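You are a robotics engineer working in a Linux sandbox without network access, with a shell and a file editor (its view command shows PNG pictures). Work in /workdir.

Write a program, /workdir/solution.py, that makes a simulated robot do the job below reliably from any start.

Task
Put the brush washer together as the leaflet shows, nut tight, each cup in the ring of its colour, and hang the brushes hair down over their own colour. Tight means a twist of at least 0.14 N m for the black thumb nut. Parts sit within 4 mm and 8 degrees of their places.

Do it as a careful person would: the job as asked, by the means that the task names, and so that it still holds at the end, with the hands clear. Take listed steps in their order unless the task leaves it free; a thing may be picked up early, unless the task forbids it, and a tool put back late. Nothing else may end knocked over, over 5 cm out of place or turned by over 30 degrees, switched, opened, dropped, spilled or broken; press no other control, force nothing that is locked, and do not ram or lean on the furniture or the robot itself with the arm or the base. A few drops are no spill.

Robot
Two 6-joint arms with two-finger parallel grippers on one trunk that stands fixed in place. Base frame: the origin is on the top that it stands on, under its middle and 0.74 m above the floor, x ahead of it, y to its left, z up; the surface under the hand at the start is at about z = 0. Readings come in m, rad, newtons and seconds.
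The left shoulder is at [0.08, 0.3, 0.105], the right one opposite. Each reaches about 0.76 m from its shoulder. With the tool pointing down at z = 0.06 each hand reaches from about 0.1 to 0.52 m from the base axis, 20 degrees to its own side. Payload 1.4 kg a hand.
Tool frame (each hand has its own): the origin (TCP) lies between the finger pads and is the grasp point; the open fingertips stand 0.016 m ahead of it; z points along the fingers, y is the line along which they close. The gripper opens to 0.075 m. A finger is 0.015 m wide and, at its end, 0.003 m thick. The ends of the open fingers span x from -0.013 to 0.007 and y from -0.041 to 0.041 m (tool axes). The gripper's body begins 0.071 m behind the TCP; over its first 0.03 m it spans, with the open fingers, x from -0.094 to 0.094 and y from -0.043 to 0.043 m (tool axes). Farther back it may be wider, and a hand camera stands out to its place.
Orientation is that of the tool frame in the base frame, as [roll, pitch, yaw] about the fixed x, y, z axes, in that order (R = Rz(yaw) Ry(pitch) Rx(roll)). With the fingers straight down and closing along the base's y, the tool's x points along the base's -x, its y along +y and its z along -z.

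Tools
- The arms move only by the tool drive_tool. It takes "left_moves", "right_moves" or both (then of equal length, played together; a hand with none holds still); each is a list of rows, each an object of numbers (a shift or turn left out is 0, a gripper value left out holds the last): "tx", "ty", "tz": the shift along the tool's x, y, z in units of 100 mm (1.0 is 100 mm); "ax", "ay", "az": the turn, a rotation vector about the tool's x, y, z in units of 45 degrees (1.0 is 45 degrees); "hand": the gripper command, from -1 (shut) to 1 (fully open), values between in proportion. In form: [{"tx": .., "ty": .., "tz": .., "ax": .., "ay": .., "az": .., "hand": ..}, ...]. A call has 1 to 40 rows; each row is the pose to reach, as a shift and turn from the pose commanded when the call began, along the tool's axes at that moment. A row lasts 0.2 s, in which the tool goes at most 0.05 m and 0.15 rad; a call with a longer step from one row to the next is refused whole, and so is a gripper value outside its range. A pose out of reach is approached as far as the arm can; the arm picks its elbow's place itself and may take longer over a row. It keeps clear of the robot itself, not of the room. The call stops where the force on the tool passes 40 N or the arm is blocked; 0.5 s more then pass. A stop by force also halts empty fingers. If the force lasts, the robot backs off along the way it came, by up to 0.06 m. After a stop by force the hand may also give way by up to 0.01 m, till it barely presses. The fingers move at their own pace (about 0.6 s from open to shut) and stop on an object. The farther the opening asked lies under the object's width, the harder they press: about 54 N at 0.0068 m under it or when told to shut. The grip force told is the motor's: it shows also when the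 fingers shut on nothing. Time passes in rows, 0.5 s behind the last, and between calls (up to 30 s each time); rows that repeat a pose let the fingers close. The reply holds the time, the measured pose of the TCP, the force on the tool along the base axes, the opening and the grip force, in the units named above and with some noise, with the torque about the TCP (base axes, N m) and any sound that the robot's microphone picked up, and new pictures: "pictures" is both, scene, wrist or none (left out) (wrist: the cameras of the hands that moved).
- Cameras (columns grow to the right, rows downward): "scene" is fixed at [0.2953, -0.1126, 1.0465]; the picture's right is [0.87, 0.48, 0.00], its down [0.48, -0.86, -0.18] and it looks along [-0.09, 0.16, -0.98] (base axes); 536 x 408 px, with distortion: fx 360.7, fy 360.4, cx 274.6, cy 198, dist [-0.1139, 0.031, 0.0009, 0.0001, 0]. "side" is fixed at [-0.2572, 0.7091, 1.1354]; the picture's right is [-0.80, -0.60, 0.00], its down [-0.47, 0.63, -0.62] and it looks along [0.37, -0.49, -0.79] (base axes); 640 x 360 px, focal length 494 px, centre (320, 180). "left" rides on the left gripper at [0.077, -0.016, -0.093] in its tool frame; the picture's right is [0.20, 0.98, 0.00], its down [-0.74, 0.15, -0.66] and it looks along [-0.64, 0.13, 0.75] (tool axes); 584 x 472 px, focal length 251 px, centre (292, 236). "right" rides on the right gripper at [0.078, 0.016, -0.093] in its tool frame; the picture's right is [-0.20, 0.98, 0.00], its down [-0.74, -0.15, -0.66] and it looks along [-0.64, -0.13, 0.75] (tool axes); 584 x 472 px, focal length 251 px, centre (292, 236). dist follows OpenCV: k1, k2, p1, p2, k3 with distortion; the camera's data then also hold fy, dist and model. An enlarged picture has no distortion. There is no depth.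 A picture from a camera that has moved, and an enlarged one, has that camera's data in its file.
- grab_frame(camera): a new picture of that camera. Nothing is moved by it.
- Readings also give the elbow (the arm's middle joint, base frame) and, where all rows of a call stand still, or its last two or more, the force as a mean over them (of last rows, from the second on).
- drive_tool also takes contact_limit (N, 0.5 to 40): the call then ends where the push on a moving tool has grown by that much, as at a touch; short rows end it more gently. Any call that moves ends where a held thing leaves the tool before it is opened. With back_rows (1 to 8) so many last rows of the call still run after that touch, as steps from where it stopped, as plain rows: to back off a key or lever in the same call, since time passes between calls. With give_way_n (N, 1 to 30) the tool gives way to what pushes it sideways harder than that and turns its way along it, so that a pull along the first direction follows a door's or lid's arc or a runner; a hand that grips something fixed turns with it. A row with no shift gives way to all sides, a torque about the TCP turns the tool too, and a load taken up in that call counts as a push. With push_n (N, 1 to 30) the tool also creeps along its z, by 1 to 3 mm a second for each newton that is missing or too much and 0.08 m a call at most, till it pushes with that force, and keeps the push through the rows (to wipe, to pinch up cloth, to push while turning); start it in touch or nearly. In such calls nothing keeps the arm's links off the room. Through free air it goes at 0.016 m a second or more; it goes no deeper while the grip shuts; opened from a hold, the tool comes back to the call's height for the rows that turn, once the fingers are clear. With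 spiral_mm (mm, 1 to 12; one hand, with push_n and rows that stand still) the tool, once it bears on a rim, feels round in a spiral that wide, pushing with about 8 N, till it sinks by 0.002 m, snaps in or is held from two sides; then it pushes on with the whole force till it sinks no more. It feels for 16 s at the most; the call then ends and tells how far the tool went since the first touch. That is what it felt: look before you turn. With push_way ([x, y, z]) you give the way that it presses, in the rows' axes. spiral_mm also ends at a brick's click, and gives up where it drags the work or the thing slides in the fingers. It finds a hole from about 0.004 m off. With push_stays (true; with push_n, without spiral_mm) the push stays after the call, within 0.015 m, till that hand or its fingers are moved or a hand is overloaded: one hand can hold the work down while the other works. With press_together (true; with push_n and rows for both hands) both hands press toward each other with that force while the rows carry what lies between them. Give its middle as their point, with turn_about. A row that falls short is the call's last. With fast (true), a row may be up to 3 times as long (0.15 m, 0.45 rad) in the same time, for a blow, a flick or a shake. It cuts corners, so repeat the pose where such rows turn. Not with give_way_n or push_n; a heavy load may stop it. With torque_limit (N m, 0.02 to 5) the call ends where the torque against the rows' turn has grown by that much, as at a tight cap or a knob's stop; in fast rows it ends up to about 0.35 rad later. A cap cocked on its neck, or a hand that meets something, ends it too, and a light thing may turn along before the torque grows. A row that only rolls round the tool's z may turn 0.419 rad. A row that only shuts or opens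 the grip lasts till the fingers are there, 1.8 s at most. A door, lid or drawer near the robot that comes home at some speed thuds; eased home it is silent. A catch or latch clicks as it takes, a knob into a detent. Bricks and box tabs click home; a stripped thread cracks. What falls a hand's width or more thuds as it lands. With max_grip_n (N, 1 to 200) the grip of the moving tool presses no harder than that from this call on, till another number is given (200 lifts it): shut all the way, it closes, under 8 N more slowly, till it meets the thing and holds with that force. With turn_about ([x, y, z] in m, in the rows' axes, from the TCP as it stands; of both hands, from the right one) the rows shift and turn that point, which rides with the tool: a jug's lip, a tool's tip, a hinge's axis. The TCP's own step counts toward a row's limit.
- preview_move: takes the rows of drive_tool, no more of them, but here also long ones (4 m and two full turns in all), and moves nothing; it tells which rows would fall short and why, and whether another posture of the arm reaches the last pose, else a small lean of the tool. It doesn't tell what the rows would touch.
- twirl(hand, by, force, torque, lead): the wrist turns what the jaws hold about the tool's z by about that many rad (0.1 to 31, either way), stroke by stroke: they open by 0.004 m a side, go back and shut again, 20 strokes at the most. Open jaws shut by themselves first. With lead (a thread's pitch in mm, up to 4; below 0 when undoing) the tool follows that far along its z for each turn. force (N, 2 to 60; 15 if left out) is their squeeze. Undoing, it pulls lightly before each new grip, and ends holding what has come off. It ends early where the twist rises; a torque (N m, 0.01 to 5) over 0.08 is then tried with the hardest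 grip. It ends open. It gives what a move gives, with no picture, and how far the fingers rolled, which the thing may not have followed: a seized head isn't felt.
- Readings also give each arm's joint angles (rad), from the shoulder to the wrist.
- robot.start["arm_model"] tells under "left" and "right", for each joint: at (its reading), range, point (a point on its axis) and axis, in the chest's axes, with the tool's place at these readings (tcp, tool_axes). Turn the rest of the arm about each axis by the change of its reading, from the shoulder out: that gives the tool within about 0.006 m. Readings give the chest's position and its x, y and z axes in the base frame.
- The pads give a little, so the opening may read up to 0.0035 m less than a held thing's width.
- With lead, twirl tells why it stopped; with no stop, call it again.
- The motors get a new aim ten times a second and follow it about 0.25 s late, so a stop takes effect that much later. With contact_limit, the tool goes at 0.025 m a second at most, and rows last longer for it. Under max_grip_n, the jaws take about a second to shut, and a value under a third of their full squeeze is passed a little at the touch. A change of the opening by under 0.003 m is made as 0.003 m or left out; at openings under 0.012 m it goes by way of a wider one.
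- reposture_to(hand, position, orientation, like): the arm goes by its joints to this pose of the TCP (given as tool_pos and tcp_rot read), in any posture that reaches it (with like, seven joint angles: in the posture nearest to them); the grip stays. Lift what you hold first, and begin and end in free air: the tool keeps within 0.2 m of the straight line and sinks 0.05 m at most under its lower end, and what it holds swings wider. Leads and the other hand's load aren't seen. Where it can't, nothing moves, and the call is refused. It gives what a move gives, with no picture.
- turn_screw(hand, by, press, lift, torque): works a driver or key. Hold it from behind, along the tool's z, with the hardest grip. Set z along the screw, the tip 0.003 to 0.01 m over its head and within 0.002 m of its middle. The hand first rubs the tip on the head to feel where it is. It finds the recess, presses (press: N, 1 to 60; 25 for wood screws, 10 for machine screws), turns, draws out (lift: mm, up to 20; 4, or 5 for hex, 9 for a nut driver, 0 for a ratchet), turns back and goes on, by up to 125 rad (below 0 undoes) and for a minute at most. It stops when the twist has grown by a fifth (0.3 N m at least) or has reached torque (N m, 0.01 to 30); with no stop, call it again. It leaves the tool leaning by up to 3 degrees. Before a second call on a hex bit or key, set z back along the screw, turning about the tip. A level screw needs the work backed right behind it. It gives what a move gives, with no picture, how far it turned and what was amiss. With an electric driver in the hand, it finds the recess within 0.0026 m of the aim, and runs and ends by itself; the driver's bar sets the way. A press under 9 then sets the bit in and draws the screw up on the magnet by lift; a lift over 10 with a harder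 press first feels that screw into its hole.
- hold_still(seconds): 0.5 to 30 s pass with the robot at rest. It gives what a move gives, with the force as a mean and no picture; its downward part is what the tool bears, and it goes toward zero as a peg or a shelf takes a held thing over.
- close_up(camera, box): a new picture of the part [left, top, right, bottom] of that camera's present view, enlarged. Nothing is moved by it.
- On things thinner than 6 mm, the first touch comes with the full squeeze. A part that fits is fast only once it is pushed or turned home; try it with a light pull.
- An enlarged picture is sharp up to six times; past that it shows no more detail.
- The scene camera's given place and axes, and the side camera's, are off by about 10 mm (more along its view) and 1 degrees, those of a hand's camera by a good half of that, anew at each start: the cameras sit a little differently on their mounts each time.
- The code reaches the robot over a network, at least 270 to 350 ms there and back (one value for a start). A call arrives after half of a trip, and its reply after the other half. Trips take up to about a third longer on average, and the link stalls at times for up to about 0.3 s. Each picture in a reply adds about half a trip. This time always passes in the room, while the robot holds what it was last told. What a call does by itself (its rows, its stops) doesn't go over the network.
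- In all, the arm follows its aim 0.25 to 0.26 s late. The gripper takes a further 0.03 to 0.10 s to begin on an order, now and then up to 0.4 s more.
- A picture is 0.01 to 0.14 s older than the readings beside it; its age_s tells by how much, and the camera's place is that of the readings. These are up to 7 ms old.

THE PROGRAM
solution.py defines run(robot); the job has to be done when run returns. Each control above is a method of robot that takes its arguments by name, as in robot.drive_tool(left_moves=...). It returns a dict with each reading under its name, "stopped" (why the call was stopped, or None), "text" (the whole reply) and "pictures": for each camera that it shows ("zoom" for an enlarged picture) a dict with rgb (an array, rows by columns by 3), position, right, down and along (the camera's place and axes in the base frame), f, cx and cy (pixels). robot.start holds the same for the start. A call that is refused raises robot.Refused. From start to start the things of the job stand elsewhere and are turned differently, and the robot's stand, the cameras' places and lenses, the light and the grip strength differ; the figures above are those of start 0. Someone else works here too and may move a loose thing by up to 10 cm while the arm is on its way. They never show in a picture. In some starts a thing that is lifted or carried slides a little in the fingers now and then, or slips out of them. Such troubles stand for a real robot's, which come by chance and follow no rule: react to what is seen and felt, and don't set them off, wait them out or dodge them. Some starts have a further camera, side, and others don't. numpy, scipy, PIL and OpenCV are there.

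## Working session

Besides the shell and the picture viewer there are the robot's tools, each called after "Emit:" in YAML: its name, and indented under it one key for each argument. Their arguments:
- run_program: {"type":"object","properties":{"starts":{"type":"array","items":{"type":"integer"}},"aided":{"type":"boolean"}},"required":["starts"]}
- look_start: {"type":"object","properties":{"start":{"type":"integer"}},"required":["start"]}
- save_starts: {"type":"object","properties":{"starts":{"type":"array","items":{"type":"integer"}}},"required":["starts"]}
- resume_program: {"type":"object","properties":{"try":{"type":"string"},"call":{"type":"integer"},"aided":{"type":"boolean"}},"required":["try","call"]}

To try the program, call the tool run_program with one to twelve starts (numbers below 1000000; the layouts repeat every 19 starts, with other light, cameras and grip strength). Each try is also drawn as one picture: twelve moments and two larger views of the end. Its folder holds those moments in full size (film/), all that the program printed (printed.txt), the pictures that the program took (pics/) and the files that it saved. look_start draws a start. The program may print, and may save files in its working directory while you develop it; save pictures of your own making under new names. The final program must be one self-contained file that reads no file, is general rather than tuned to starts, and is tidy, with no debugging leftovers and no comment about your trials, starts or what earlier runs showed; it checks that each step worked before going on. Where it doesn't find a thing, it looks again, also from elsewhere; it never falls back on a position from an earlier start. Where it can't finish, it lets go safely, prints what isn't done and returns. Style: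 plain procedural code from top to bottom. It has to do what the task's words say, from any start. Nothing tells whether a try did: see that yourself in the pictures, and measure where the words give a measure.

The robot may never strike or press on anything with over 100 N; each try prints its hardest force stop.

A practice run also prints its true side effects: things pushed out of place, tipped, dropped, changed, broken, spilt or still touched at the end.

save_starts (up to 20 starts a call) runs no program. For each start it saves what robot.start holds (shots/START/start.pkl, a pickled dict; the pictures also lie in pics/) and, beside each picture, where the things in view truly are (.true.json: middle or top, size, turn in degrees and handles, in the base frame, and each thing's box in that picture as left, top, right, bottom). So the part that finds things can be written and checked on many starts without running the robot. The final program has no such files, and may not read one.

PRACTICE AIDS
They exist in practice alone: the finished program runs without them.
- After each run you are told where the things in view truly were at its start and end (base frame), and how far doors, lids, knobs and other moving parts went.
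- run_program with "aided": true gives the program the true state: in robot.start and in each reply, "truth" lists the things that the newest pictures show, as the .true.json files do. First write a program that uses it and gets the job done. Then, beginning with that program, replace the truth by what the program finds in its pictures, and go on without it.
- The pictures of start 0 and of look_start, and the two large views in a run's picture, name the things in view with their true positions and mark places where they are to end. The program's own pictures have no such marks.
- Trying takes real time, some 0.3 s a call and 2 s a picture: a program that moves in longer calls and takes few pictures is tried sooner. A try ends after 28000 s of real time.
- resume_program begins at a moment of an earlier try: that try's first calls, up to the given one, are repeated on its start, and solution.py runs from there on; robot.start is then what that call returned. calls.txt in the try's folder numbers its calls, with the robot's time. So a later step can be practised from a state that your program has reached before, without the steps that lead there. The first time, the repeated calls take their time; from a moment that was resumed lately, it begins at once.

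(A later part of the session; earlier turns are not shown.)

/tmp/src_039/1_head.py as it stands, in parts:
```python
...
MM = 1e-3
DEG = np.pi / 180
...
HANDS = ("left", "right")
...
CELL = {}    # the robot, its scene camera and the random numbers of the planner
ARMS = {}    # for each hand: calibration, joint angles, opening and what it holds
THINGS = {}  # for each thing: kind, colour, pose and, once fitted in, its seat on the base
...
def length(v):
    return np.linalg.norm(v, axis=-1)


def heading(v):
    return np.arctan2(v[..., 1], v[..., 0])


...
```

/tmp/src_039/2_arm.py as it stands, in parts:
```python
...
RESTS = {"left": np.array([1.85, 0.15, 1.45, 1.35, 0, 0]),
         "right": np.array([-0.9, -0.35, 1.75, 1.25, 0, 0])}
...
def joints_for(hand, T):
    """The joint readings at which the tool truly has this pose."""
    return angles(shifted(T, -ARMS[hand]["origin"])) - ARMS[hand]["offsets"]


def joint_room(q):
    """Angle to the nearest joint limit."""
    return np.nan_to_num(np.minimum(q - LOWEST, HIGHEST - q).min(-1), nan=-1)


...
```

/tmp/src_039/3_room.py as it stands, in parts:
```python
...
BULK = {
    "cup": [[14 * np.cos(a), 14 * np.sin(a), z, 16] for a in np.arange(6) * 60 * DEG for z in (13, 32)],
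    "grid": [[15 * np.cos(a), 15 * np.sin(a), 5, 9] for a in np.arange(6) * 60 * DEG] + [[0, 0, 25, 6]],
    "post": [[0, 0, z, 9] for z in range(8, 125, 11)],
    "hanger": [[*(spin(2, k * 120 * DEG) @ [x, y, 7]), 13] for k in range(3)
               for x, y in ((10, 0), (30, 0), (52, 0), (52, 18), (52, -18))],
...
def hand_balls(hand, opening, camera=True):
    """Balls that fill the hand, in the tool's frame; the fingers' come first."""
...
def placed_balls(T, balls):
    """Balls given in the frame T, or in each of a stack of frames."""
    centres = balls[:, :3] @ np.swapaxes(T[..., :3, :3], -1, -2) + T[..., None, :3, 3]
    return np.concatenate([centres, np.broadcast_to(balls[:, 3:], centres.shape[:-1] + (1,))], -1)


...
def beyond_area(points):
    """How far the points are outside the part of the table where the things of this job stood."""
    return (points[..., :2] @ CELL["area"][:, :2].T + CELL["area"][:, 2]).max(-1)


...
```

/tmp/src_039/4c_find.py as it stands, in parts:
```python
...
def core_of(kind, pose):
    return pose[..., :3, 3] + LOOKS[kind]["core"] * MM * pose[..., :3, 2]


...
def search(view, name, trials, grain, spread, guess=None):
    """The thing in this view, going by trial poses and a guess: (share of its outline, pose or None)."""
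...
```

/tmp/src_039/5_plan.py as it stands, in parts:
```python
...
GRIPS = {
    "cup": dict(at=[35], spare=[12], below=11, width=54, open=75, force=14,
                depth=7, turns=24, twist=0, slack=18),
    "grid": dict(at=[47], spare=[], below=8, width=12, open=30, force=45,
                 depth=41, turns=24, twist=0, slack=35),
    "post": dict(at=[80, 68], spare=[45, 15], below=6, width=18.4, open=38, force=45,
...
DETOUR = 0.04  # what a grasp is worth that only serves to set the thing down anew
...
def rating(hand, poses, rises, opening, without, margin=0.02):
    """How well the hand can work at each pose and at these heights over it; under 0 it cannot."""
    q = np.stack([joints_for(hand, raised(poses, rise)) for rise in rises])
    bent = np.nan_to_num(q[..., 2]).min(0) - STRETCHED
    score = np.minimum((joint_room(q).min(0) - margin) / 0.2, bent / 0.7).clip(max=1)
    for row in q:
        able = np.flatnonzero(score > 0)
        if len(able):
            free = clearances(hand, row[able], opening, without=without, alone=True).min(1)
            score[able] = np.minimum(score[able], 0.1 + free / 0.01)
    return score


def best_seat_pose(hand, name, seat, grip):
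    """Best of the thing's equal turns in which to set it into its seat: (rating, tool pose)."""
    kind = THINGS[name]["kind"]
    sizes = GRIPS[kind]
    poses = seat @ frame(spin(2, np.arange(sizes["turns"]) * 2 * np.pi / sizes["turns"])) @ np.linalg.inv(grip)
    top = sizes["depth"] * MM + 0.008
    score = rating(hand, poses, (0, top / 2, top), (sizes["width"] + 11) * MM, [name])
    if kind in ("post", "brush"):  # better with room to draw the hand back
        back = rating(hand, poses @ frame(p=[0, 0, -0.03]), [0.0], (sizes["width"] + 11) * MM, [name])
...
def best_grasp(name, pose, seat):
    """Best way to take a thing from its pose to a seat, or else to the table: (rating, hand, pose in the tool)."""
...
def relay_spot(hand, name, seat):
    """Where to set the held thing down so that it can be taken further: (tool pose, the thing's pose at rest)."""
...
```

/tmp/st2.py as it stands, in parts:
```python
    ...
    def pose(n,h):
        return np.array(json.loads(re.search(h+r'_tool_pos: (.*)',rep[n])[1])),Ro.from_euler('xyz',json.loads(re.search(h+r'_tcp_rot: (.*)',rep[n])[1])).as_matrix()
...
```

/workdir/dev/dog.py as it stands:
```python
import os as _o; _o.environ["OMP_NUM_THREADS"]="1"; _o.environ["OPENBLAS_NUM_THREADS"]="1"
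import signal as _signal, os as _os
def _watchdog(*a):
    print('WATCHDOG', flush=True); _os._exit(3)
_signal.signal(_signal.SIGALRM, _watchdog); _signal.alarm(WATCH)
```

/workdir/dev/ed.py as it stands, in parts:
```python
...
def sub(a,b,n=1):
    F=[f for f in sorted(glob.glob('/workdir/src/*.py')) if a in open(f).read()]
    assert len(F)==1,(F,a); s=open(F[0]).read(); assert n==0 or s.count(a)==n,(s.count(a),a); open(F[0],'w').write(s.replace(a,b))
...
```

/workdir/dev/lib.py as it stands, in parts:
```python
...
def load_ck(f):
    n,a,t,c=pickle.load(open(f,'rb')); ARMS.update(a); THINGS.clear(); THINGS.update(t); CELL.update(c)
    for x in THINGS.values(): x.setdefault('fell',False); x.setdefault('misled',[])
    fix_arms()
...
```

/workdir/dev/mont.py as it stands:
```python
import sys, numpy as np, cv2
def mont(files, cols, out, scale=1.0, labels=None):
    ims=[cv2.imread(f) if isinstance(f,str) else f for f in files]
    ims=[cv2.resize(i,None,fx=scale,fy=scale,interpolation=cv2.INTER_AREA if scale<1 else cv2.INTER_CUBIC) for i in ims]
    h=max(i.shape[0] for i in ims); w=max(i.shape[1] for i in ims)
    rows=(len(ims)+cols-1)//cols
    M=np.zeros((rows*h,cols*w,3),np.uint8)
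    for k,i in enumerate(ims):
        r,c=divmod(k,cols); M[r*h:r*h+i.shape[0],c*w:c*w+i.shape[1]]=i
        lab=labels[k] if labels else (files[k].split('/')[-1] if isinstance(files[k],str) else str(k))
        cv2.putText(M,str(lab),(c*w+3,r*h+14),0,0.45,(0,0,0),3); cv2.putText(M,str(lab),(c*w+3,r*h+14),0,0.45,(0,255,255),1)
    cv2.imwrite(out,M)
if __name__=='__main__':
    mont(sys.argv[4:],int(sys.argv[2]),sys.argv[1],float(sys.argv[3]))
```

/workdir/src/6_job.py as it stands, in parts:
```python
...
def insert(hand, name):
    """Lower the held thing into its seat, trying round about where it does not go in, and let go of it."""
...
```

View /tmp/m.png

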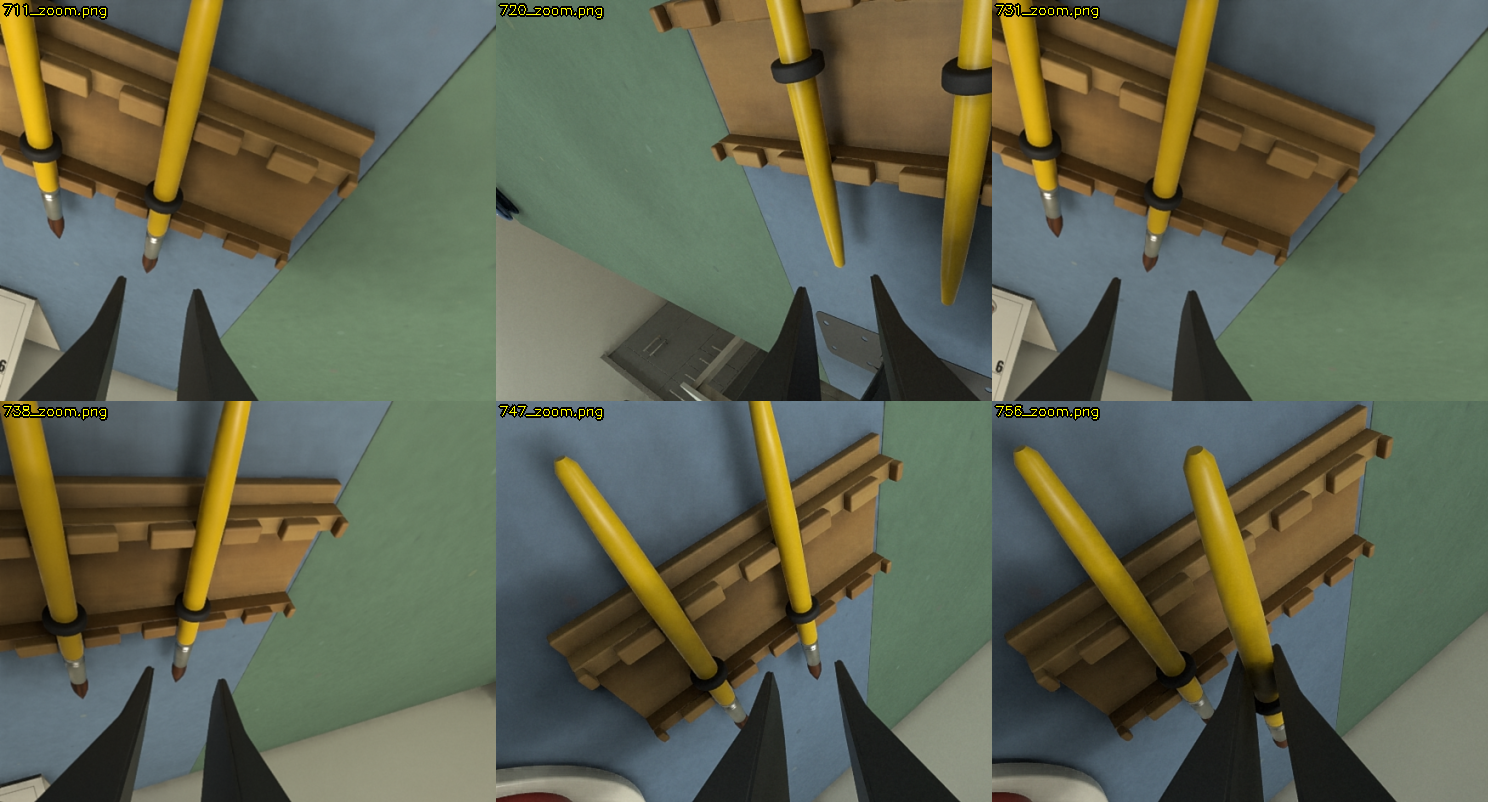

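View /tmp/h1.png

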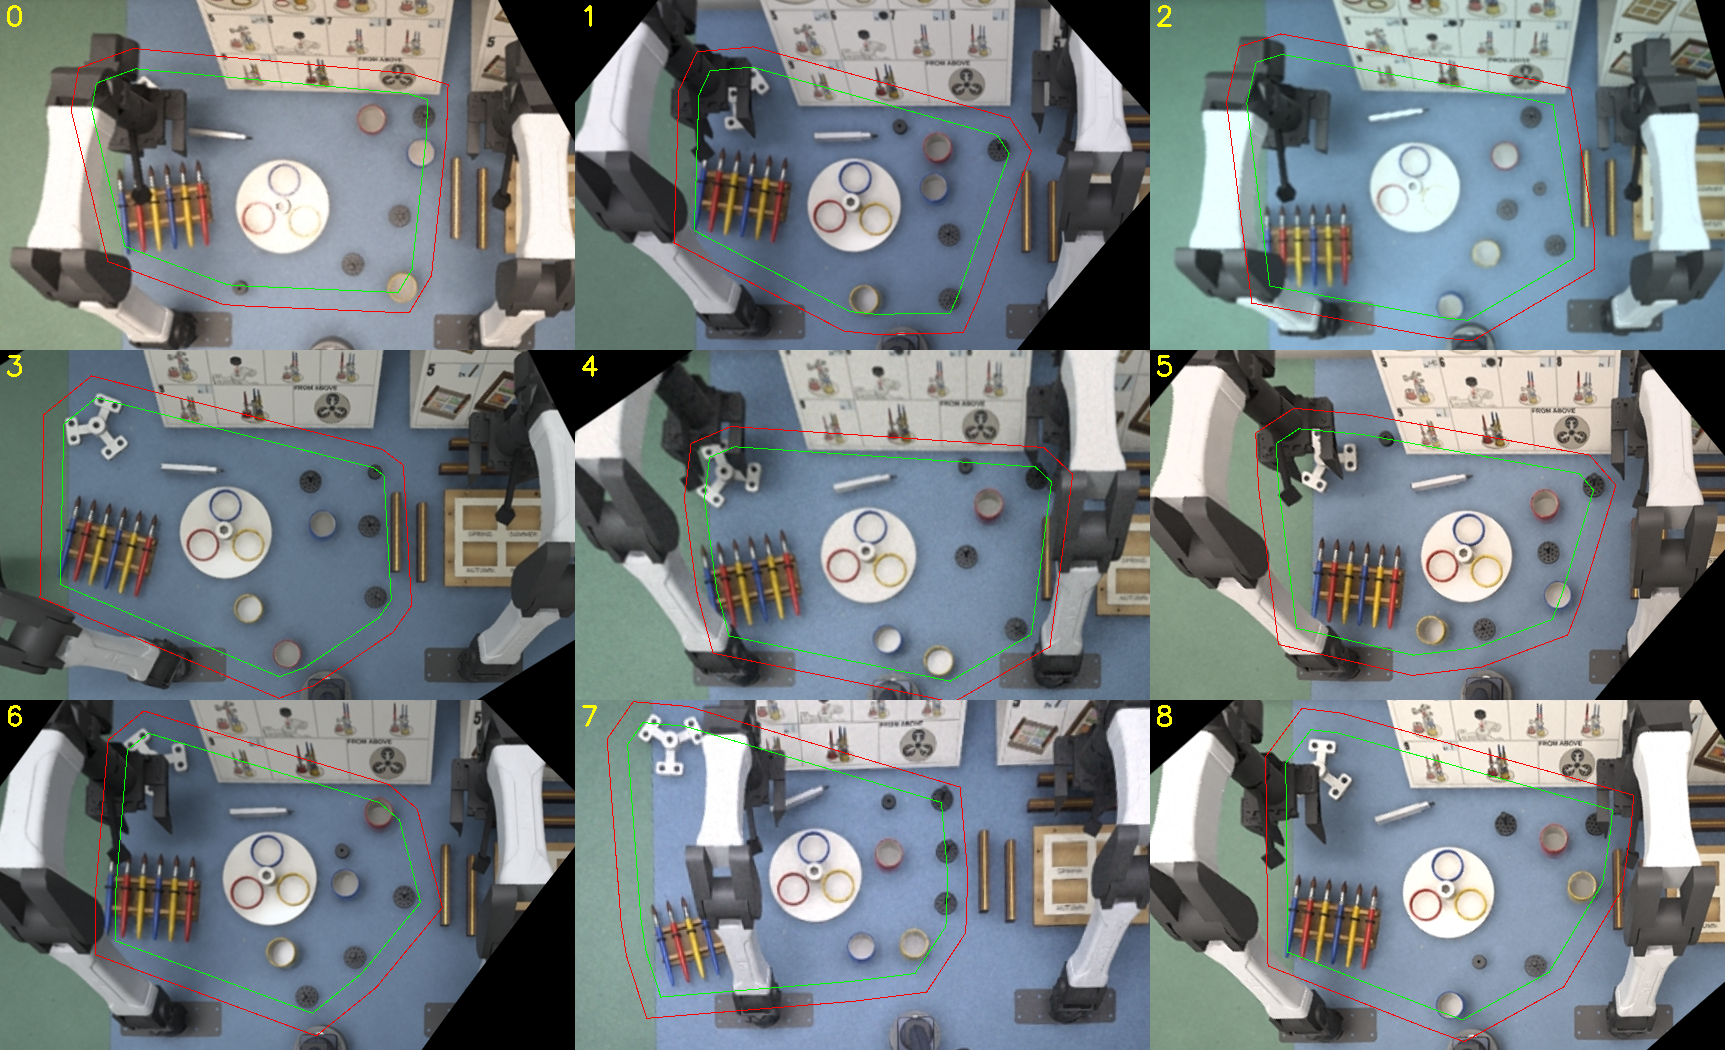

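View /tmp/h2.png

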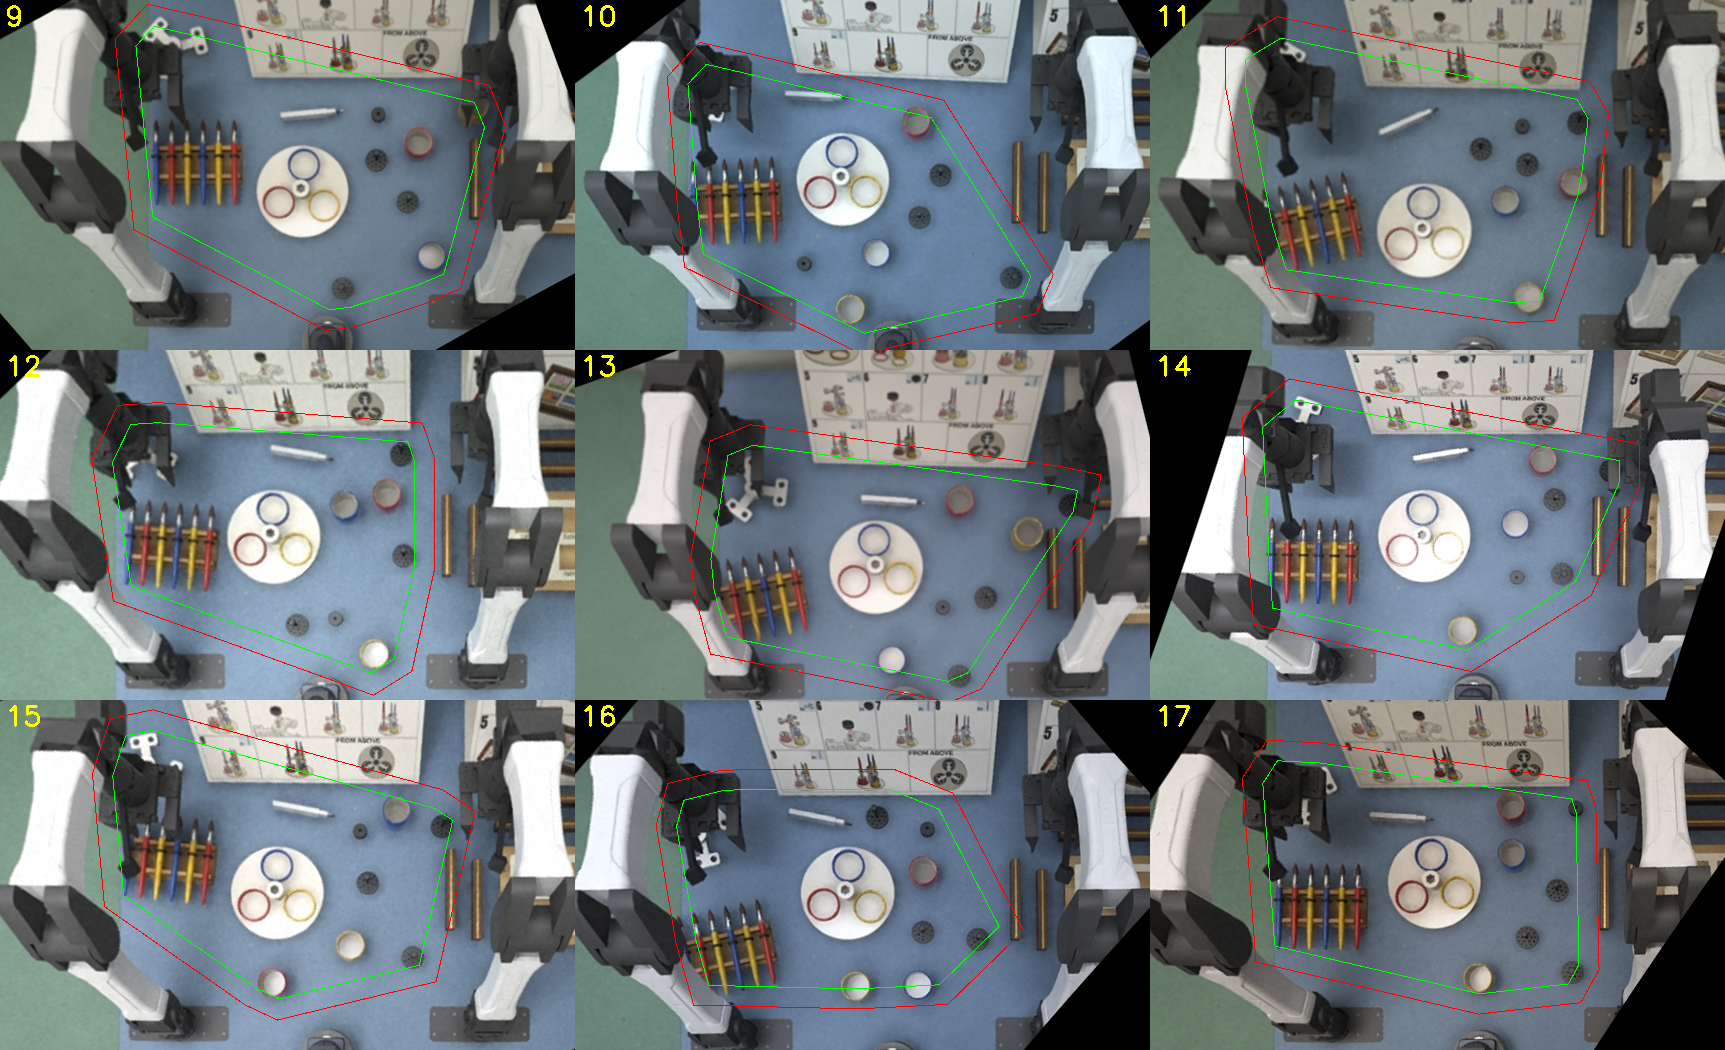

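```bash
cd /workdir; cat dev/mk.sh; ls dev; grep -h "relay" runs/039_*/log.txt | head -20; grep -l relay runs/039_*/log.txt; sed -n 1,60p dev/q1.py
```

```text
#!/bin/bash
# mk.sh WATCH [STOP [RESUME [extra files...]]]
w=$1; stop=$2; res=$3; shift; shift; shift
(echo "WATCH=$w; STOP='$stop'; RESUME='$res'; MAXTROUBLE=${MAXTROUBLE:-8}"; cat /workdir/dev/dog.py; echo; cat /workdir/src/*.py /workdir/dev/harness.py "$@") > /workdir/solution.py
python3 -m py_compile /workdir/solution.py
base0.py
c1.py
cal008.pkl
dog.py
drop.py
drop2.py
e1.py
e2.py
e3.py
e4.py
e5.py
e6.py
ed.py
f1.py
f2.py
final.sh
g1.py
g2.py
g3.py
g4.py
g5.py
g6.py
g7.py
g8.py
g9.py
geo.py
h1.py
h2.py
h3.py
h4.py
h5.py
harness.py
kin.py
lg.sh
lib.py
mk.sh
mock.py
mont.py
moved.py
n1.py
n2.py
n3.py
n4.py
n5.py
n6.py
p1.py
p2.py
p3.py
p4.py
p5.py
p6.py
p7.py
p8.py
p9.py
q1.py
r1.py
r2.py
rackmove.py
rp.py
t1.py
tl.py
v1.py
v2.py
v3.py
v4.py
v5.py
v6.py
v7.py
v8.py
v9.py
w1.py
w2.py
w3.py
x1.py
[334 649s cpu71] relay post 0.14 [459.6 135.    8. ] [0. 1. 0.]
[257 535s cpu66] relay post 0.14 [200.1  55.    8. ] [-0.  1. -0.]
[415 867s cpu91] relay first blue brush 0.08 [364.7 -71.9   9.5] [-0.5 -0.9  0. ]
[512 1106s cpu128] relay first red brush 0.08 [ 160.4 -140.     9.5] [-0.  1.  0.]
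[262 547s cpu62] relay post 0.13 [252.7  -2.3   8. ] [ 0.5 -0.9  0. ]
[259 537s cpu66] relay post 0.18 [101.1  71.1   8. ] [0.7 0.7 0. ]
[135 273s cpu32] relay blue cup 0.86 [180.1 -49.6   0.5] [-0. -0.  1.]
[336 686s cpu72] relay post 0.11 [433.2 244.    8. ] [-1.  -0.3  0. ]
[709 1530s cpu134] relay second yellow brush 0.08 [457.8 244.8   9.5] [-0.9  0.5  0. ]
[263 544s cpu63] relay post 0.18 [200.1  -5.    8. ] [-0.  1.  0.]
[259 514s cpu58] relay post 0.21 [233.2 184.    8. ] [-1.  -0.3  0. ]
runs/039_start135/log.txt
runs/039_start145/log.txt
runs/039_start146/log.txt
runs/039_start147/log.txt
runs/039_start148/log.txt
runs/039_start149/log.txt
runs/039_start150/log.txt
runs/039_start154/log.txt
from lib import *
def dev_note(*a): print(*a)
d=load_view(sys.argv[1]); ck=sorted(glob.glob(sys.argv[1].rsplit('/',1)[0]+'/ck*.pkl'))[0]; c=pickle.load(open(ck,'rb'))[3]; rack=CELL['rack']; CELL.update(c); CELL['rack']=rack
name=d['name']; th=THINGS[name]; kind=th['kind']; P=th['pose']; print(P[:3,3]/MM,P[:3,2],'leaflet',THINGS['leaflet']['pose'][:3,3]/MM,heading(THINGS['leaflet']['pose'][:3,0])/DEG)
poses,plain=grasp_poses(kind,P,True); print(len(poses))
for hand in HANDS:
    q=np.stack([joints_for(hand,raised(poses,r)) for r in (0,.025,HOVER)]); ok=(joint_room(q).min(0)>.02)&(np.nan_to_num(q[...,2]).min(0)>STRETCHED); print(hand,ok.sum())
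    if ok.any():
        F=np.min([clearances(hand,r[ok],(GRIPS[kind]['width']+9)*MM,without=[name],alone=True) for r in q],0); o=np.argsort(-F.min(1))[:4]
        for k in o: print('  ',F[k]/MM,(poses[ok][k,:3,3]-P[:3,3])@P[:3,2]/MM,poses[ok][k,:3,2])
```

```bash
cd /workdir; cat > /tmp/e.py <<'E'
import sys; sys.path.insert(0,'/workdir/dev')
from ed import *
sub('5_plan.py', '''            score[able] = np.minimum(score[able], 0.1 + free / 0.01)
    return score
''', '''            score[able] = np.minimum(score[able], 0.1 + free / 0.01)
    able = np.flatnonzero(score > 0)
    score[able] *= np.interp(overhang(hand, poses[able], opening), [-0.025, 0.0], [1, 0.3])
    return score


def overhang(hand, poses, opening):
    """How far the hand's bulk reaches, low over the table, beyond the area of this job; other things may lie there."""
    balls = placed_balls(poses, hand_balls(hand, opening))
    low = (balls[..., 2] - balls[..., 3] < 0.03) & (length(balls[..., :2] - poses[:, None, :2, 3]) > 0.045)
    return np.where(low, beyond_area(balls) + balls[..., 3], -1).max(-1)
''')
E
sed -n 1,30p dev/ed.py; python3 /tmp/e.py; diff -r src /tmp/src_039
python3 - <<'E'
import glob,re
best={}
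for f in sorted(glob.glob('/workdir/runs/03[0-9]_start*/ck*.pkl')):
    d=f.rsplit('/',1)[0]; s=int(re.search(r'start(\d+)',d).group(1)); best.setdefault(d,(s,f))
lay={}
for d,(s,f) in best.items(): lay[s%19]=f
print(len(lay)); 
for k in sorted(lay): print(k,lay[k])
open('/tmp/cks.txt','w').write('\n'.join(lay[k] for k in sorted(lay)))
E
nproc
```

```text
import glob
def sub(a,b,n=1):
    F=[f for f in sorted(glob.glob('/workdir/src/*.py')) if a in open(f).read()]
    assert len(F)==1,(F,a); s=open(F[0]).read(); assert n==0 or s.count(a)==n,(s.count(a),a); open(F[0],'w').write(s.replace(a,b))
def between(a,b,new):
    """replace from the start of a up to (not including) b"""
    F=[f for f in sorted(glob.glob('/workdir/src/*.py')) if a in open(f).read()]
    assert len(F)==1,(F,a); s=open(F[0]).read(); i=s.index(a); j=s.index(b,i+1) if b else len(s); open(F[0],'w').write(s[:i]+new+s[j:])
def func(name,new):
    F=[f for f in sorted(glob.glob('/workdir/src/*.py')) if f'\ndef {name}(' in open(f).read()]
    assert len(F)==1,(F,name); s=open(F[0]).read(); i=s.index(f'\ndef {name}(')+1; j=s.find('\n\n\n',i); j=len(s) if j<0 else j+3
    open(F[0],'w').write(s[:i]+(new.strip('\n')+'\n\n\n' if new.strip() else '')+s[j:])
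19
0 /workdir/runs/039_start152/ck0057.pkl
1 /workdir/runs/039_start134/ck0058.pkl
2 /workdir/runs/039_start154/ck0057.pkl
3 /workdir/runs/039_start155/ck0066.pkl
4 /workdir/runs/032_start118/ck0060.pkl
5 /workdir/runs/032_start119/ck0046.pkl
6 /workdir/runs/032_start120/ck0045.pkl
7 /workdir/runs/032_start121/ck0045.pkl
8 /workdir/runs/032_start122/ck0045.pkl
9 /workdir/runs/032_start123/ck0045.pkl
10 /workdir/runs/033_start124/ck0055.pkl
11 /workdir/runs/033_start125/ck0045.pkl
12 /workdir/runs/039_start145/ck0057.pkl
13 /workdir/runs/039_start146/ck0057.pkl
14 /workdir/runs/039_start147/ck0058.pkl
15 /workdir/runs/039_start148/ck0057.pkl
16 /workdir/runs/039_start149/ck0058.pkl
17 /workdir/runs/039_start150/ck0058.pkl
18 /workdir/runs/039_start151/ck0079.pkl
2Traceback (most recent call last):
  File "/tmp/e.py", line 3, in <module>
    sub('5_plan.py', '''            score[able] = np.minimum(score[able], 0.1 + free / 0.01)
    ~~~^^^^^^^^^^^^^^^^^^^^^^^^^^^^^^^^^^^^^^^^^^^^^^^^^^^^^^^^^^^^^^^^^^^^^^^^^^^^^^^^^^^^^
        return score
        ^^^^^^^^^^^^
    ...<10 lines>...
        return np.where(low, beyond_area(balls) + balls[..., 3], -1).max(-1)
        ^^^^^^^^^^^^^^^^^^^^^^^^^^^^^^^^^^^^^^^^^^^^^^^^^^^^^^^^^^^^^^^^^^^^
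    ''')
    ^^^^
  File "/workdir/dev/ed.py", line 4, in sub
    assert len(F)==1,(F,a); s=open(F[0]).read(); assert n==0 or s.count(a)==n,(s.count(a),a); open(F[0],'w').write(s.replace(a,b))
           ^^^^^^^^^
AssertionError: ([], '5_plan.py')
```

```bash
cd /workdir; sed -i "s/sub('5_plan.py', /sub(/" /tmp/e.py; python3 /tmp/e.py; diff -r src /tmp/src_039
cat > dev/y1.py <<'E'
from lib import *
def dev_note(*a): pass
real=overhang
files=open('/tmp/cks.txt').read().split()
for lay in map(int,sys.argv[1:]):
    load_ck(files[lay]); CELL.setdefault('felt',[])
    for h in HANDS: ARMS[h].update(holds=None,q=RESTS[h])
    for x in THINGS.values(): x.setdefault('racked',False); x['failed']=[]
    for name,t in THINGS.items():
        if not t['host']: continue
        seat=THINGS[t['host']]['pose']@t['seat']
        if t['pose'] is not None:
            out=[]
            for f in (lambda h,p,o: -np.ones(len(p)), real):
                overhang=f
                w,h,g=best_grasp(name,t['pose'],seat); via=''
                if w<DETOUR:
                    b=best_grasp(name,t['pose'],None)
                    if DETOUR*b[0]>w: _,h,g=b; via='relay'
                tool=t['pose']@np.linalg.inv(g) if h else None
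                out.append((round(float(w),3),h,via,None if h is None else (np.arcsin(tool[2,:2])/DEG).round().tolist(),None if h is None else round(heading(tool[:3,0])/DEG), None if h is None else round(real(h,tool[None],GRIPS[t['kind']]['open']*MM)[0]/MM)))
            if out[0]!=out[1] or out[0][-1]>-25: print(lay,name,*out,flush=True)
        t['pose']=seat; t['seated']=True
E
cd dev; export OMP_NUM_THREADS=1; (timeout 400 python3 y1.py $(seq 0 9) > /tmp/a.txt 2>&1 & timeout 400 python3 y1.py $(seq 10 18) > /tmp/b.txt 2>&1; wait); cat /tmp/a.txt /tmp/b.txt
```

```text
diff -r src/5_plan.py /tmp/src_039/5_plan.py
80,81d79
<     able = np.flatnonzero(score > 0)
<     score[able] *= np.interp(overhang(hand, poses[able], opening), [-0.025, 0.0], [1, 0.3])
83,89d80
< 
< 
< def overhang(hand, poses, opening):
<     """How far the hand's bulk reaches, low over the table, beyond the area of this job; other things may lie there."""
<     balls = placed_balls(poses, hand_balls(hand, opening))
<     low = (balls[..., 2] - balls[..., 3] < 0.03) & (length(balls[..., :2] - poses[:, None, :2, 3]) > 0.045)
<     return np.where(low, beyond_area(balls) + balls[..., 3], -1).max(-1)
7 hanger (0.597, 'left', '', [-40.0, 0.0], 175, -22) (0.597, 'left', '', [-40.0, 0.0], 175, -22)
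```

```bash
cd /workdir/dev; sed -i 's/^from lib import \*/import lib\nfrom lib import */; s/                overhang=f/                lib.overhang=f/; s/^def dev_note(\*a): pass/lib.dev_note=lambda *a: None/; s/ or out\[0\]\[-1\]>-25:/ or name=="post":/' y1.py; export OMP_NUM_THREADS=1; (timeout 400 python3 y1.py $(seq 0 9) > /tmp/a.txt 2>&1 & timeout 400 python3 y1.py $(seq 10 18) > /tmp/b.txt 2>&1; wait); cat /tmp/a.txt /tmp/b.txt
```

```text
0 post (0.275, 'left', '', [-30.0, -0.0], -96, -1000) (0.275, 'left', '', [-30.0, -0.0], -96, -1000)
1 post (0.041, 'left', '', [10.0, 0.0], 90, -1000) (0.041, 'left', '', [10.0, 0.0], 90, -1000)
2 post (0.0, 'left', 'relay', [-10.0, -0.0], 98, -1000) (0.0, 'left', 'relay', [-10.0, -0.0], 98, -1000)
3 post (0.396, 'left', '', [20.0, -0.0], 87, -58) (0.396, 'left', '', [20.0, -0.0], 87, -58)
4 post (0.435, 'right', '', [30.0, -0.0], 102, 28) (0.258, 'right', '', [15.0, -0.0], 102, -1000)
5 post (0.169, 'right', '', [25.0, -0.0], 100, 10) (0.107, 'right', '', [20.0, 0.0], 100, -26)
5 second red brush (0.037, 'right', '', [-4.0, -36.0], -4, -1000) (0.036, 'right', '', [-4.0, -36.0], -4, -1000)
5 second yellow brush (0.016, 'left', 'relay', [-0.0, 0.0], 173, -1000) (0.007, 'left', 'relay', [-0.0, 0.0], 173, -1000)
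6 post (0.0, 'left', 'relay', [-10.0, 0.0], 91, -1000) (0.0, 'left', 'relay', [-10.0, 0.0], 91, -1000)
7 post (0.0, 'left', 'relay', [-10.0, 0.0], 112, -1000) (0.0, 'left', 'relay', [-10.0, 0.0], 112, -1000)
7 hanger (0.655, 'left', '', [-40.0, 0.0], 175, -22) (0.597, 'left', '', [-40.0, 0.0], 175, -22)
8 post (0.0, 'left', 'relay', [-10.0, 0.0], 107, -1000) (0.0, 'left', 'relay', [-10.0, 0.0], 107, -1000)
9 post (0.197, 'right', '', [30.0, 0.0], 94, -34) (0.197, 'right', '', [30.0, 0.0], 94, -34)
10 post (0.0, 'left', 'relay', [10.0, -0.0], -93, -1000) (0.0, 'left', 'relay', [10.0, -0.0], -93, -1000)
11 post (0.0, 'left', 'relay', [-10.0, 0.0], 115, -1000) (0.0, 'left', 'relay', [-10.0, 0.0], 115, -1000)
12 post (0.0, 'left', 'relay', [10.0, -0.0], -100, -1000) (0.0, 'left', 'relay', [10.0, -0.0], -100, -1000)
13 post (0.073, 'right', '', [-45.0, -0.0], -94, -47) (0.073, 'right', '', [-45.0, -0.0], -94, -47)
14 post (0.0, 'left', 'relay', [-20.0, 0.0], 99, -1000) (0.0, 'left', 'relay', [-20.0, 0.0], 99, -1000)
15 post (0.0, 'left', 'relay', [25.0, 0.0], -102, -10) (0.0, 'right', 'relay', [-30.0, -0.0], -102, -1000)
16 post (0.0, 'left', 'relay', [10.0, -0.0], -103, -1000) (0.0, 'left', 'relay', [10.0, -0.0], -103, -1000)
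17 post (0.0, 'left', 'relay', [10.0, 0.0], -94, -1000) (0.0, 'left', 'relay', [10.0, 0.0], -94, -1000)
18 post (0.402, 'left', '', [-45.0, 0.0], -110, -31) (0.402, 'left', '', [-45.0, 0.0], -110, -31)
```

```bash
cd /workdir; grep -n "room_of\|beyond_area" src/*.py; for r in 147 145 149 150 154 148; do grep -h "holding post\|relay post" runs/039_start$r/log.txt | head -3; ls runs/039_start$r/ck*.pkl | tr '\n' ' ' | sed 's#runs/039_start[0-9]*/##g'; echo; done; sed -n '/def dev_mark/,/^def /p' dev/harness.py
```

```text
src/3_room.py:107:def room_of(name, poses):
src/3_room.py:189:    over_others = (np.maximum(palm[..., 2] - 0.03, 0.06 - beyond_area(palm)) - palm[..., 3]).min(1)
src/3_room.py:205:def beyond_area(points):
src/4c_find.py:234:    return poses[np.argmax(room_of(name, poses) > -0.004)]
src/5_plan.py:89:    return np.where(low, beyond_area(balls) + balls[..., 3], -1).max(-1)
src/5_plan.py:192:        able = np.flatnonzero((joint_room(joints_for(hand, tools)) > 0.1) & (beyond_area(core_of(kind, rests)) < -0.03))
src/5_plan.py:194:        able = able[room_of(name, rests[able]) > 0.022][:200] if len(able) else able
[262 547s cpu51] MARK holding post
[262 547s cpu62] relay post 0.13 [252.7  -2.3   8. ] [ 0.5 -0.9  0. ]
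[280 600s cpu65] MARK holding post
ck0058.pkl ck0068.pkl ck0092.pkl ck0105.pkl ck0129.pkl ck0141.pkl ck0158.pkl ck0170.pkl ck0190.pkl ck0200.pkl ck0220.pkl ck0230.pkl ck0250.pkl ck0262.pkl ck0269.pkl ck0280.pkl ck0304.pkl ck0316.pkl ck0340.pkl ck0350.pkl ck0368.pkl ck0439.pkl ck0456.pkl ck0492.pkl ck0504.pkl ck0529.pkl ck0534.pkl ck0553.pkl ck0578.pkl ck0588.pkl ck0617.pkl ck0637.pkl ck0663.pkl ck0678.pkl 
[257 535s cpu56] MARK holding post
[257 535s cpu66] relay post 0.14 [200.1  55.    8. ] [-0.  1. -0.]
[273 580s cpu68] MARK holding post
ck0057.pkl ck0065.pkl ck0083.pkl ck0097.pkl ck0119.pkl ck0131.pkl ck0151.pkl ck0163.pkl ck0181.pkl ck0191.pkl ck0209.pkl ck0216.pkl ck0227.pkl ck0245.pkl ck0257.pkl ck0265.pkl ck0273.pkl ck0293.pkl ck0303.pkl ck0323.pkl ck0333.pkl ck0353.pkl ck0426.pkl ck0434.pkl ck0457.pkl ck0467.pkl ck0490.pkl ck0500.pkl ck0524.pkl ck0529.pkl ck0548.pkl ck0574.pkl ck0584.pkl ck0608.pkl ck0618.pkl 
[336 686s cpu65] MARK holding post
[336 686s cpu72] relay post 0.11 [433.2 244.    8. ] [-1.  -0.3  0. ]
[361 746s cpu77] MARK holding post
ck0058.pkl ck0066.pkl ck0077.pkl ck0133.pkl ck0135.pkl ck0144.pkl ck0155.pkl ck0171.pkl ck0181.pkl ck0201.pkl ck0211.pkl ck0234.pkl ck0246.pkl ck0266.pkl ck0278.pkl ck0296.pkl ck0306.pkl ck0324.pkl ck0336.pkl ck0343.pkl ck0350.pkl ck0361.pkl ck0383.pkl ck0393.pkl ck0419.pkl ck0431.pkl ck0449.pkl ck0522.pkl ck0530.pkl ck0556.pkl ck0566.pkl ck0589.pkl ck0599.pkl ck0622.pkl ck0634.pkl ck0658.pkl ck0670.pkl ck0696.pkl ck0709.pkl ck0716.pkl ck0724.pkl 
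[263 544s cpu55] MARK holding post
[263 544s cpu63] relay post 0.18 [200.1  -5.    8. ] [-0.  1.  0.]
[279 590s cpu66] MARK holding post
ck0058.pkl ck0066.pkl ck0084.pkl ck0094.pkl ck0114.pkl ck0127.pkl ck0146.pkl ck0161.pkl ck0181.pkl ck0193.pkl ck0213.pkl ck0225.pkl ck0251.pkl ck0263.pkl ck0271.pkl ck0279.pkl ck0304.pkl ck0319.pkl ck0330.pkl ck0352.pkl ck0364.pkl ck0382.pkl ck0471.pkl ck0479.pkl ck0502.pkl ck0512.pkl ck0537.pkl ck0547.pkl ck0570.pkl ck0580.pkl ck0604.pkl ck0614.pkl ck0633.pkl ck0638.pkl ck0657.pkl 
[259 514s cpu50] MARK holding post
[259 514s cpu58] relay post 0.21 [233.2 184.    8. ] [-1.  -0.3  0. ]
[274 557s cpu61] MARK holding post
ck0057.pkl ck0065.pkl ck0090.pkl ck0100.pkl ck0118.pkl ck0128.pkl ck0149.pkl ck0161.pkl ck0185.pkl ck0197.pkl ck0215.pkl ck0227.pkl ck0247.pkl ck0259.pkl ck0266.pkl ck0274.pkl ck0299.pkl ck0309.pkl ck0329.pkl ck0341.pkl ck0361.pkl ck0432.pkl ck0440.pkl ck0464.pkl ck0483.pkl ck0512.pkl ck0527.pkl ck0550.pkl ck0557.pkl ck0576.pkl ck0602.pkl ck0622.pkl ck0648.pkl ck0660.pkl 
[259 537s cpu57] MARK holding post
[259 537s cpu66] relay post 0.18 [101.1  71.1   8. ] [0.7 0.7 0. ]
[275 588s cpu69] MARK holding post
ck0057.pkl ck0065.pkl ck0087.pkl ck0099.pkl ck0115.pkl ck0127.pkl ck0147.pkl ck0157.pkl ck0179.pkl ck0191.pkl ck0209.pkl ck0221.pkl ck0247.pkl ck0259.pkl ck0267.pkl ck0275.pkl ck0294.pkl ck0304.pkl ck0328.pkl ck0340.pkl ck0360.pkl ck0441.pkl ck0449.pkl ck0477.pkl ck0487.pkl ck0510.pkl ck0520.pkl ck0543.pkl ck0553.pkl ck0577.pkl ck0583.pkl ck0602.pkl ck0628.pkl ck0638.pkl 
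def dev_mark(tag):
    log('MARK', tag)
    pickle.dump((DEV['n'], ARMS, THINGS, {k: v for k, v in CELL.items() if k != 'robot'}), open(f"ck{DEV['n']:04d}.pkl", 'wb'))
    if STOP and STOP in tag: raise SystemError('stop at ' + tag)
def dev_post(*a): print("   post colour", np.round(a, 2).tolist(), file=open("cands.txt", "a"))
```

```bash
cd /workdir; cat > /tmp/e.py <<'E'
import sys; sys.path.insert(0,'/workdir/dev')
from ed import *
sub('''        able = np.flatnonzero((joint_room(joints_for(hand, tools)) > 0.1) & (beyond_area(core_of(kind, rests)) < -0.03))
        able = CELL["rng"].permutation(able)[:1500]
''','''        within = beyond_area(placed_balls(rests, np.array(BULK[kind]) * MM)).max(-1) < -0.03
        able = CELL["rng"].permutation(np.flatnonzero(within & (joint_room(joints_for(hand, tools)) > 0.1)))[:1500]
''')
E
python3 /tmp/e.py
cat > dev/y2.py <<'E'
import lib
from lib import *
lib.dev_note=lambda *a: None
for f in sys.argv[1:]:
    for seed in range(3):
        load_ck('/workdir/runs/'+f); CELL['rng']=np.random.default_rng(seed)
        hand=[h for h in HANDS if ARMS[h]['holds']][0]; name=ARMS[hand]['holds']; t=THINGS[name]; seat=THINGS[t['host']]['pose']@t['seat']
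        t0=time.process_time()
        try: tool,pose=relay_spot(hand,name,seat)
        except Trouble as e: print(f,e); continue
        dt=time.process_time()-t0
        ARMS[hand]['holds']=None
        w,h,g=best_grasp(name,pose,seat)
        if h is None: print(f,name,'no onward'); continue
        T=pose@np.linalg.inv(g)
        print(f,name,hand,(pose[:3,3]/MM).round(),pose[:3,2].round(1),'onward',round(w,2),h,(np.arcsin(T[2,:2])/DEG).round(),'overhang',(overhang(h,T[None],.038)/MM).round(),(overhang(hand,tool[None],.03)/MM).round(),round(dt),'s',flush=True)
E
cd dev; export OMP_NUM_THREADS=1; (timeout 500 python3 y2.py 039_start147/ck0262.pkl 039_start145/ck0257.pkl 039_start149/ck0336.pkl 039_start149/ck0709.pkl > /tmp/a.txt 2>&1 & timeout 500 python3 y2.py 039_start150/ck0263.pkl 039_start154/ck0259.pkl 039_start148/ck0259.pkl 039_start149/ck0135.pkl > /tmp/b.txt 2>&1; wait); cat /tmp/a.txt /tmp/b.txt
```

```text
039_start147/ck0262.pkl post left [434. 383.   8.] [-0.3 -1.   0. ] onward 0.36 left [-45.   0.] overhang [-139.] [-1000.] 8 s
039_start147/ck0262.pkl post left [420. 405.   8.] [-0. -1.  0.] onward 0.36 left [-45.  -0.] overhang [-105.] [-1000.] 6 s
039_start147/ck0262.pkl post left [253.  -2.   8.] [ 0.5 -0.9  0. ] onward 0.36 right [35.  0.] overhang [-27.] [-1000.] 8 s
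039_start145/ck0257.pkl post left [133.  22.   8.] [ 0.5  0.9 -0. ] onward 0.36 left [-35.   0.] overhang [-38.] [-1000.] 14 s
039_start145/ck0257.pkl post left [474. 157.   8.] [-0.3  1.  -0. ] onward 0.36 left [-45.   0.] overhang [-50.] [-1000.] 13 s
039_start145/ck0257.pkl post left [220. -85.   8.] [-0.  1. -0.] onward 0.36 left [-45.   0.] overhang [-49.] [-1000.] 14 s
039_start149/ck0336.pkl post left [220. -65.   8.] [0. 1. 0.] onward 0.36 left [-45.   0.] overhang [-38.] [-1000.] 7 s
039_start149/ck0336.pkl post left [186.  -3.   8.] [0.3 1.  0. ] onward 0.36 left [-45.   0.] overhang [-56.] [-1000.] 8 s
039_start149/ck0336.pkl post left [433. 244.   8.] [-1.  -0.3  0. ] onward 0.36 left [-45.   0.] overhang [-77.] [-1000.] 7 s
039_start149/ck0709.pkl second yellow brush left [487. 247.   9.] [-1.   0.3  0. ] onward 0.41 left [-40.   0.] overhang [-65.] [-1000.] 10 s
039_start149/ck0709.pkl second yellow brush left [460.  80.   9.] [0. 1. 0.] onward 0.41 left [-40.  -0.] overhang [-67.] [-1000.] 9 s
039_start149/ck0709.pkl second yellow brush left [460. 100.   9.] [0. 1. 0.] onward 0.41 left [-40.  -0.] overhang [-66.] [-1000.] 9 s
039_start150/ck0263.pkl post left [166. -23.   8.] [0.3 1.  0. ] onward 0.36 left [-45.  -0.] overhang [-31.] [-1000.] 7 s
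039_start150/ck0263.pkl post left [220.  -5.   8.] [-0.  1.  0.] onward 0.36 left [-45.  -0.] overhang [-28.] [-1000.] 8 s
039_start150/ck0263.pkl post left [186. -43.   8.] [0.3 1.  0. ] onward 0.36 left [-45.  -0.] overhang [-55.] [-1000.] 8 s
039_start154/ck0259.pkl post left [495. 303.   8.] [-0.3 -1.   0. ] onward 0.36 left [-45.  -0.] overhang [-57.] [-1000.] 6 s
039_start154/ck0259.pkl post left [460. 115.   8.] [0. 1. 0.] onward 0.36 left [-45.   0.] overhang [-101.] [-1000.] 6 s
039_start154/ck0259.pkl post left [460. 195.   8.] [0. 1. 0.] onward 0.36 left [-45.   0.] overhang [-38.] [-1000.] 7 s
039_start148/ck0259.pkl post left [267. 258.   8.] [-0.5 -0.9  0. ] onward 0.36 left [35. -0.] overhang [-34.] [-35.] 9 s
039_start148/ck0259.pkl post left [267. 258.   8.] [-0.5 -0.9  0. ] onward 0.36 left [35. -0.] overhang [-34.] [-35.] 10 s
039_start148/ck0259.pkl post left [173. 102.   8.] [0.5 0.9 0. ] onward 0.36 left [-45.  -0.] overhang [-31.] [-41.] 9 s
039_start149/ck0135.pkl blue cup right [200. -10.   1.] [0. 0. 1.] onward 1.0 left [-0.  0.] overhang [-1000.] [-1000.] 0 s
039_start149/ck0135.pkl blue cup right [200. 150.   1.] [0. 0. 1.] onward 1.0 left [ 0. -0.] overhang [-1000.] [-1000.] 0 s
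039_start149/ck0135.pkl blue cup right [200. -10.   1.] [0. 0. 1.] onward 1.0 left [ 0. -0.] overhang [-1000.] [-1000.] 1 s
```

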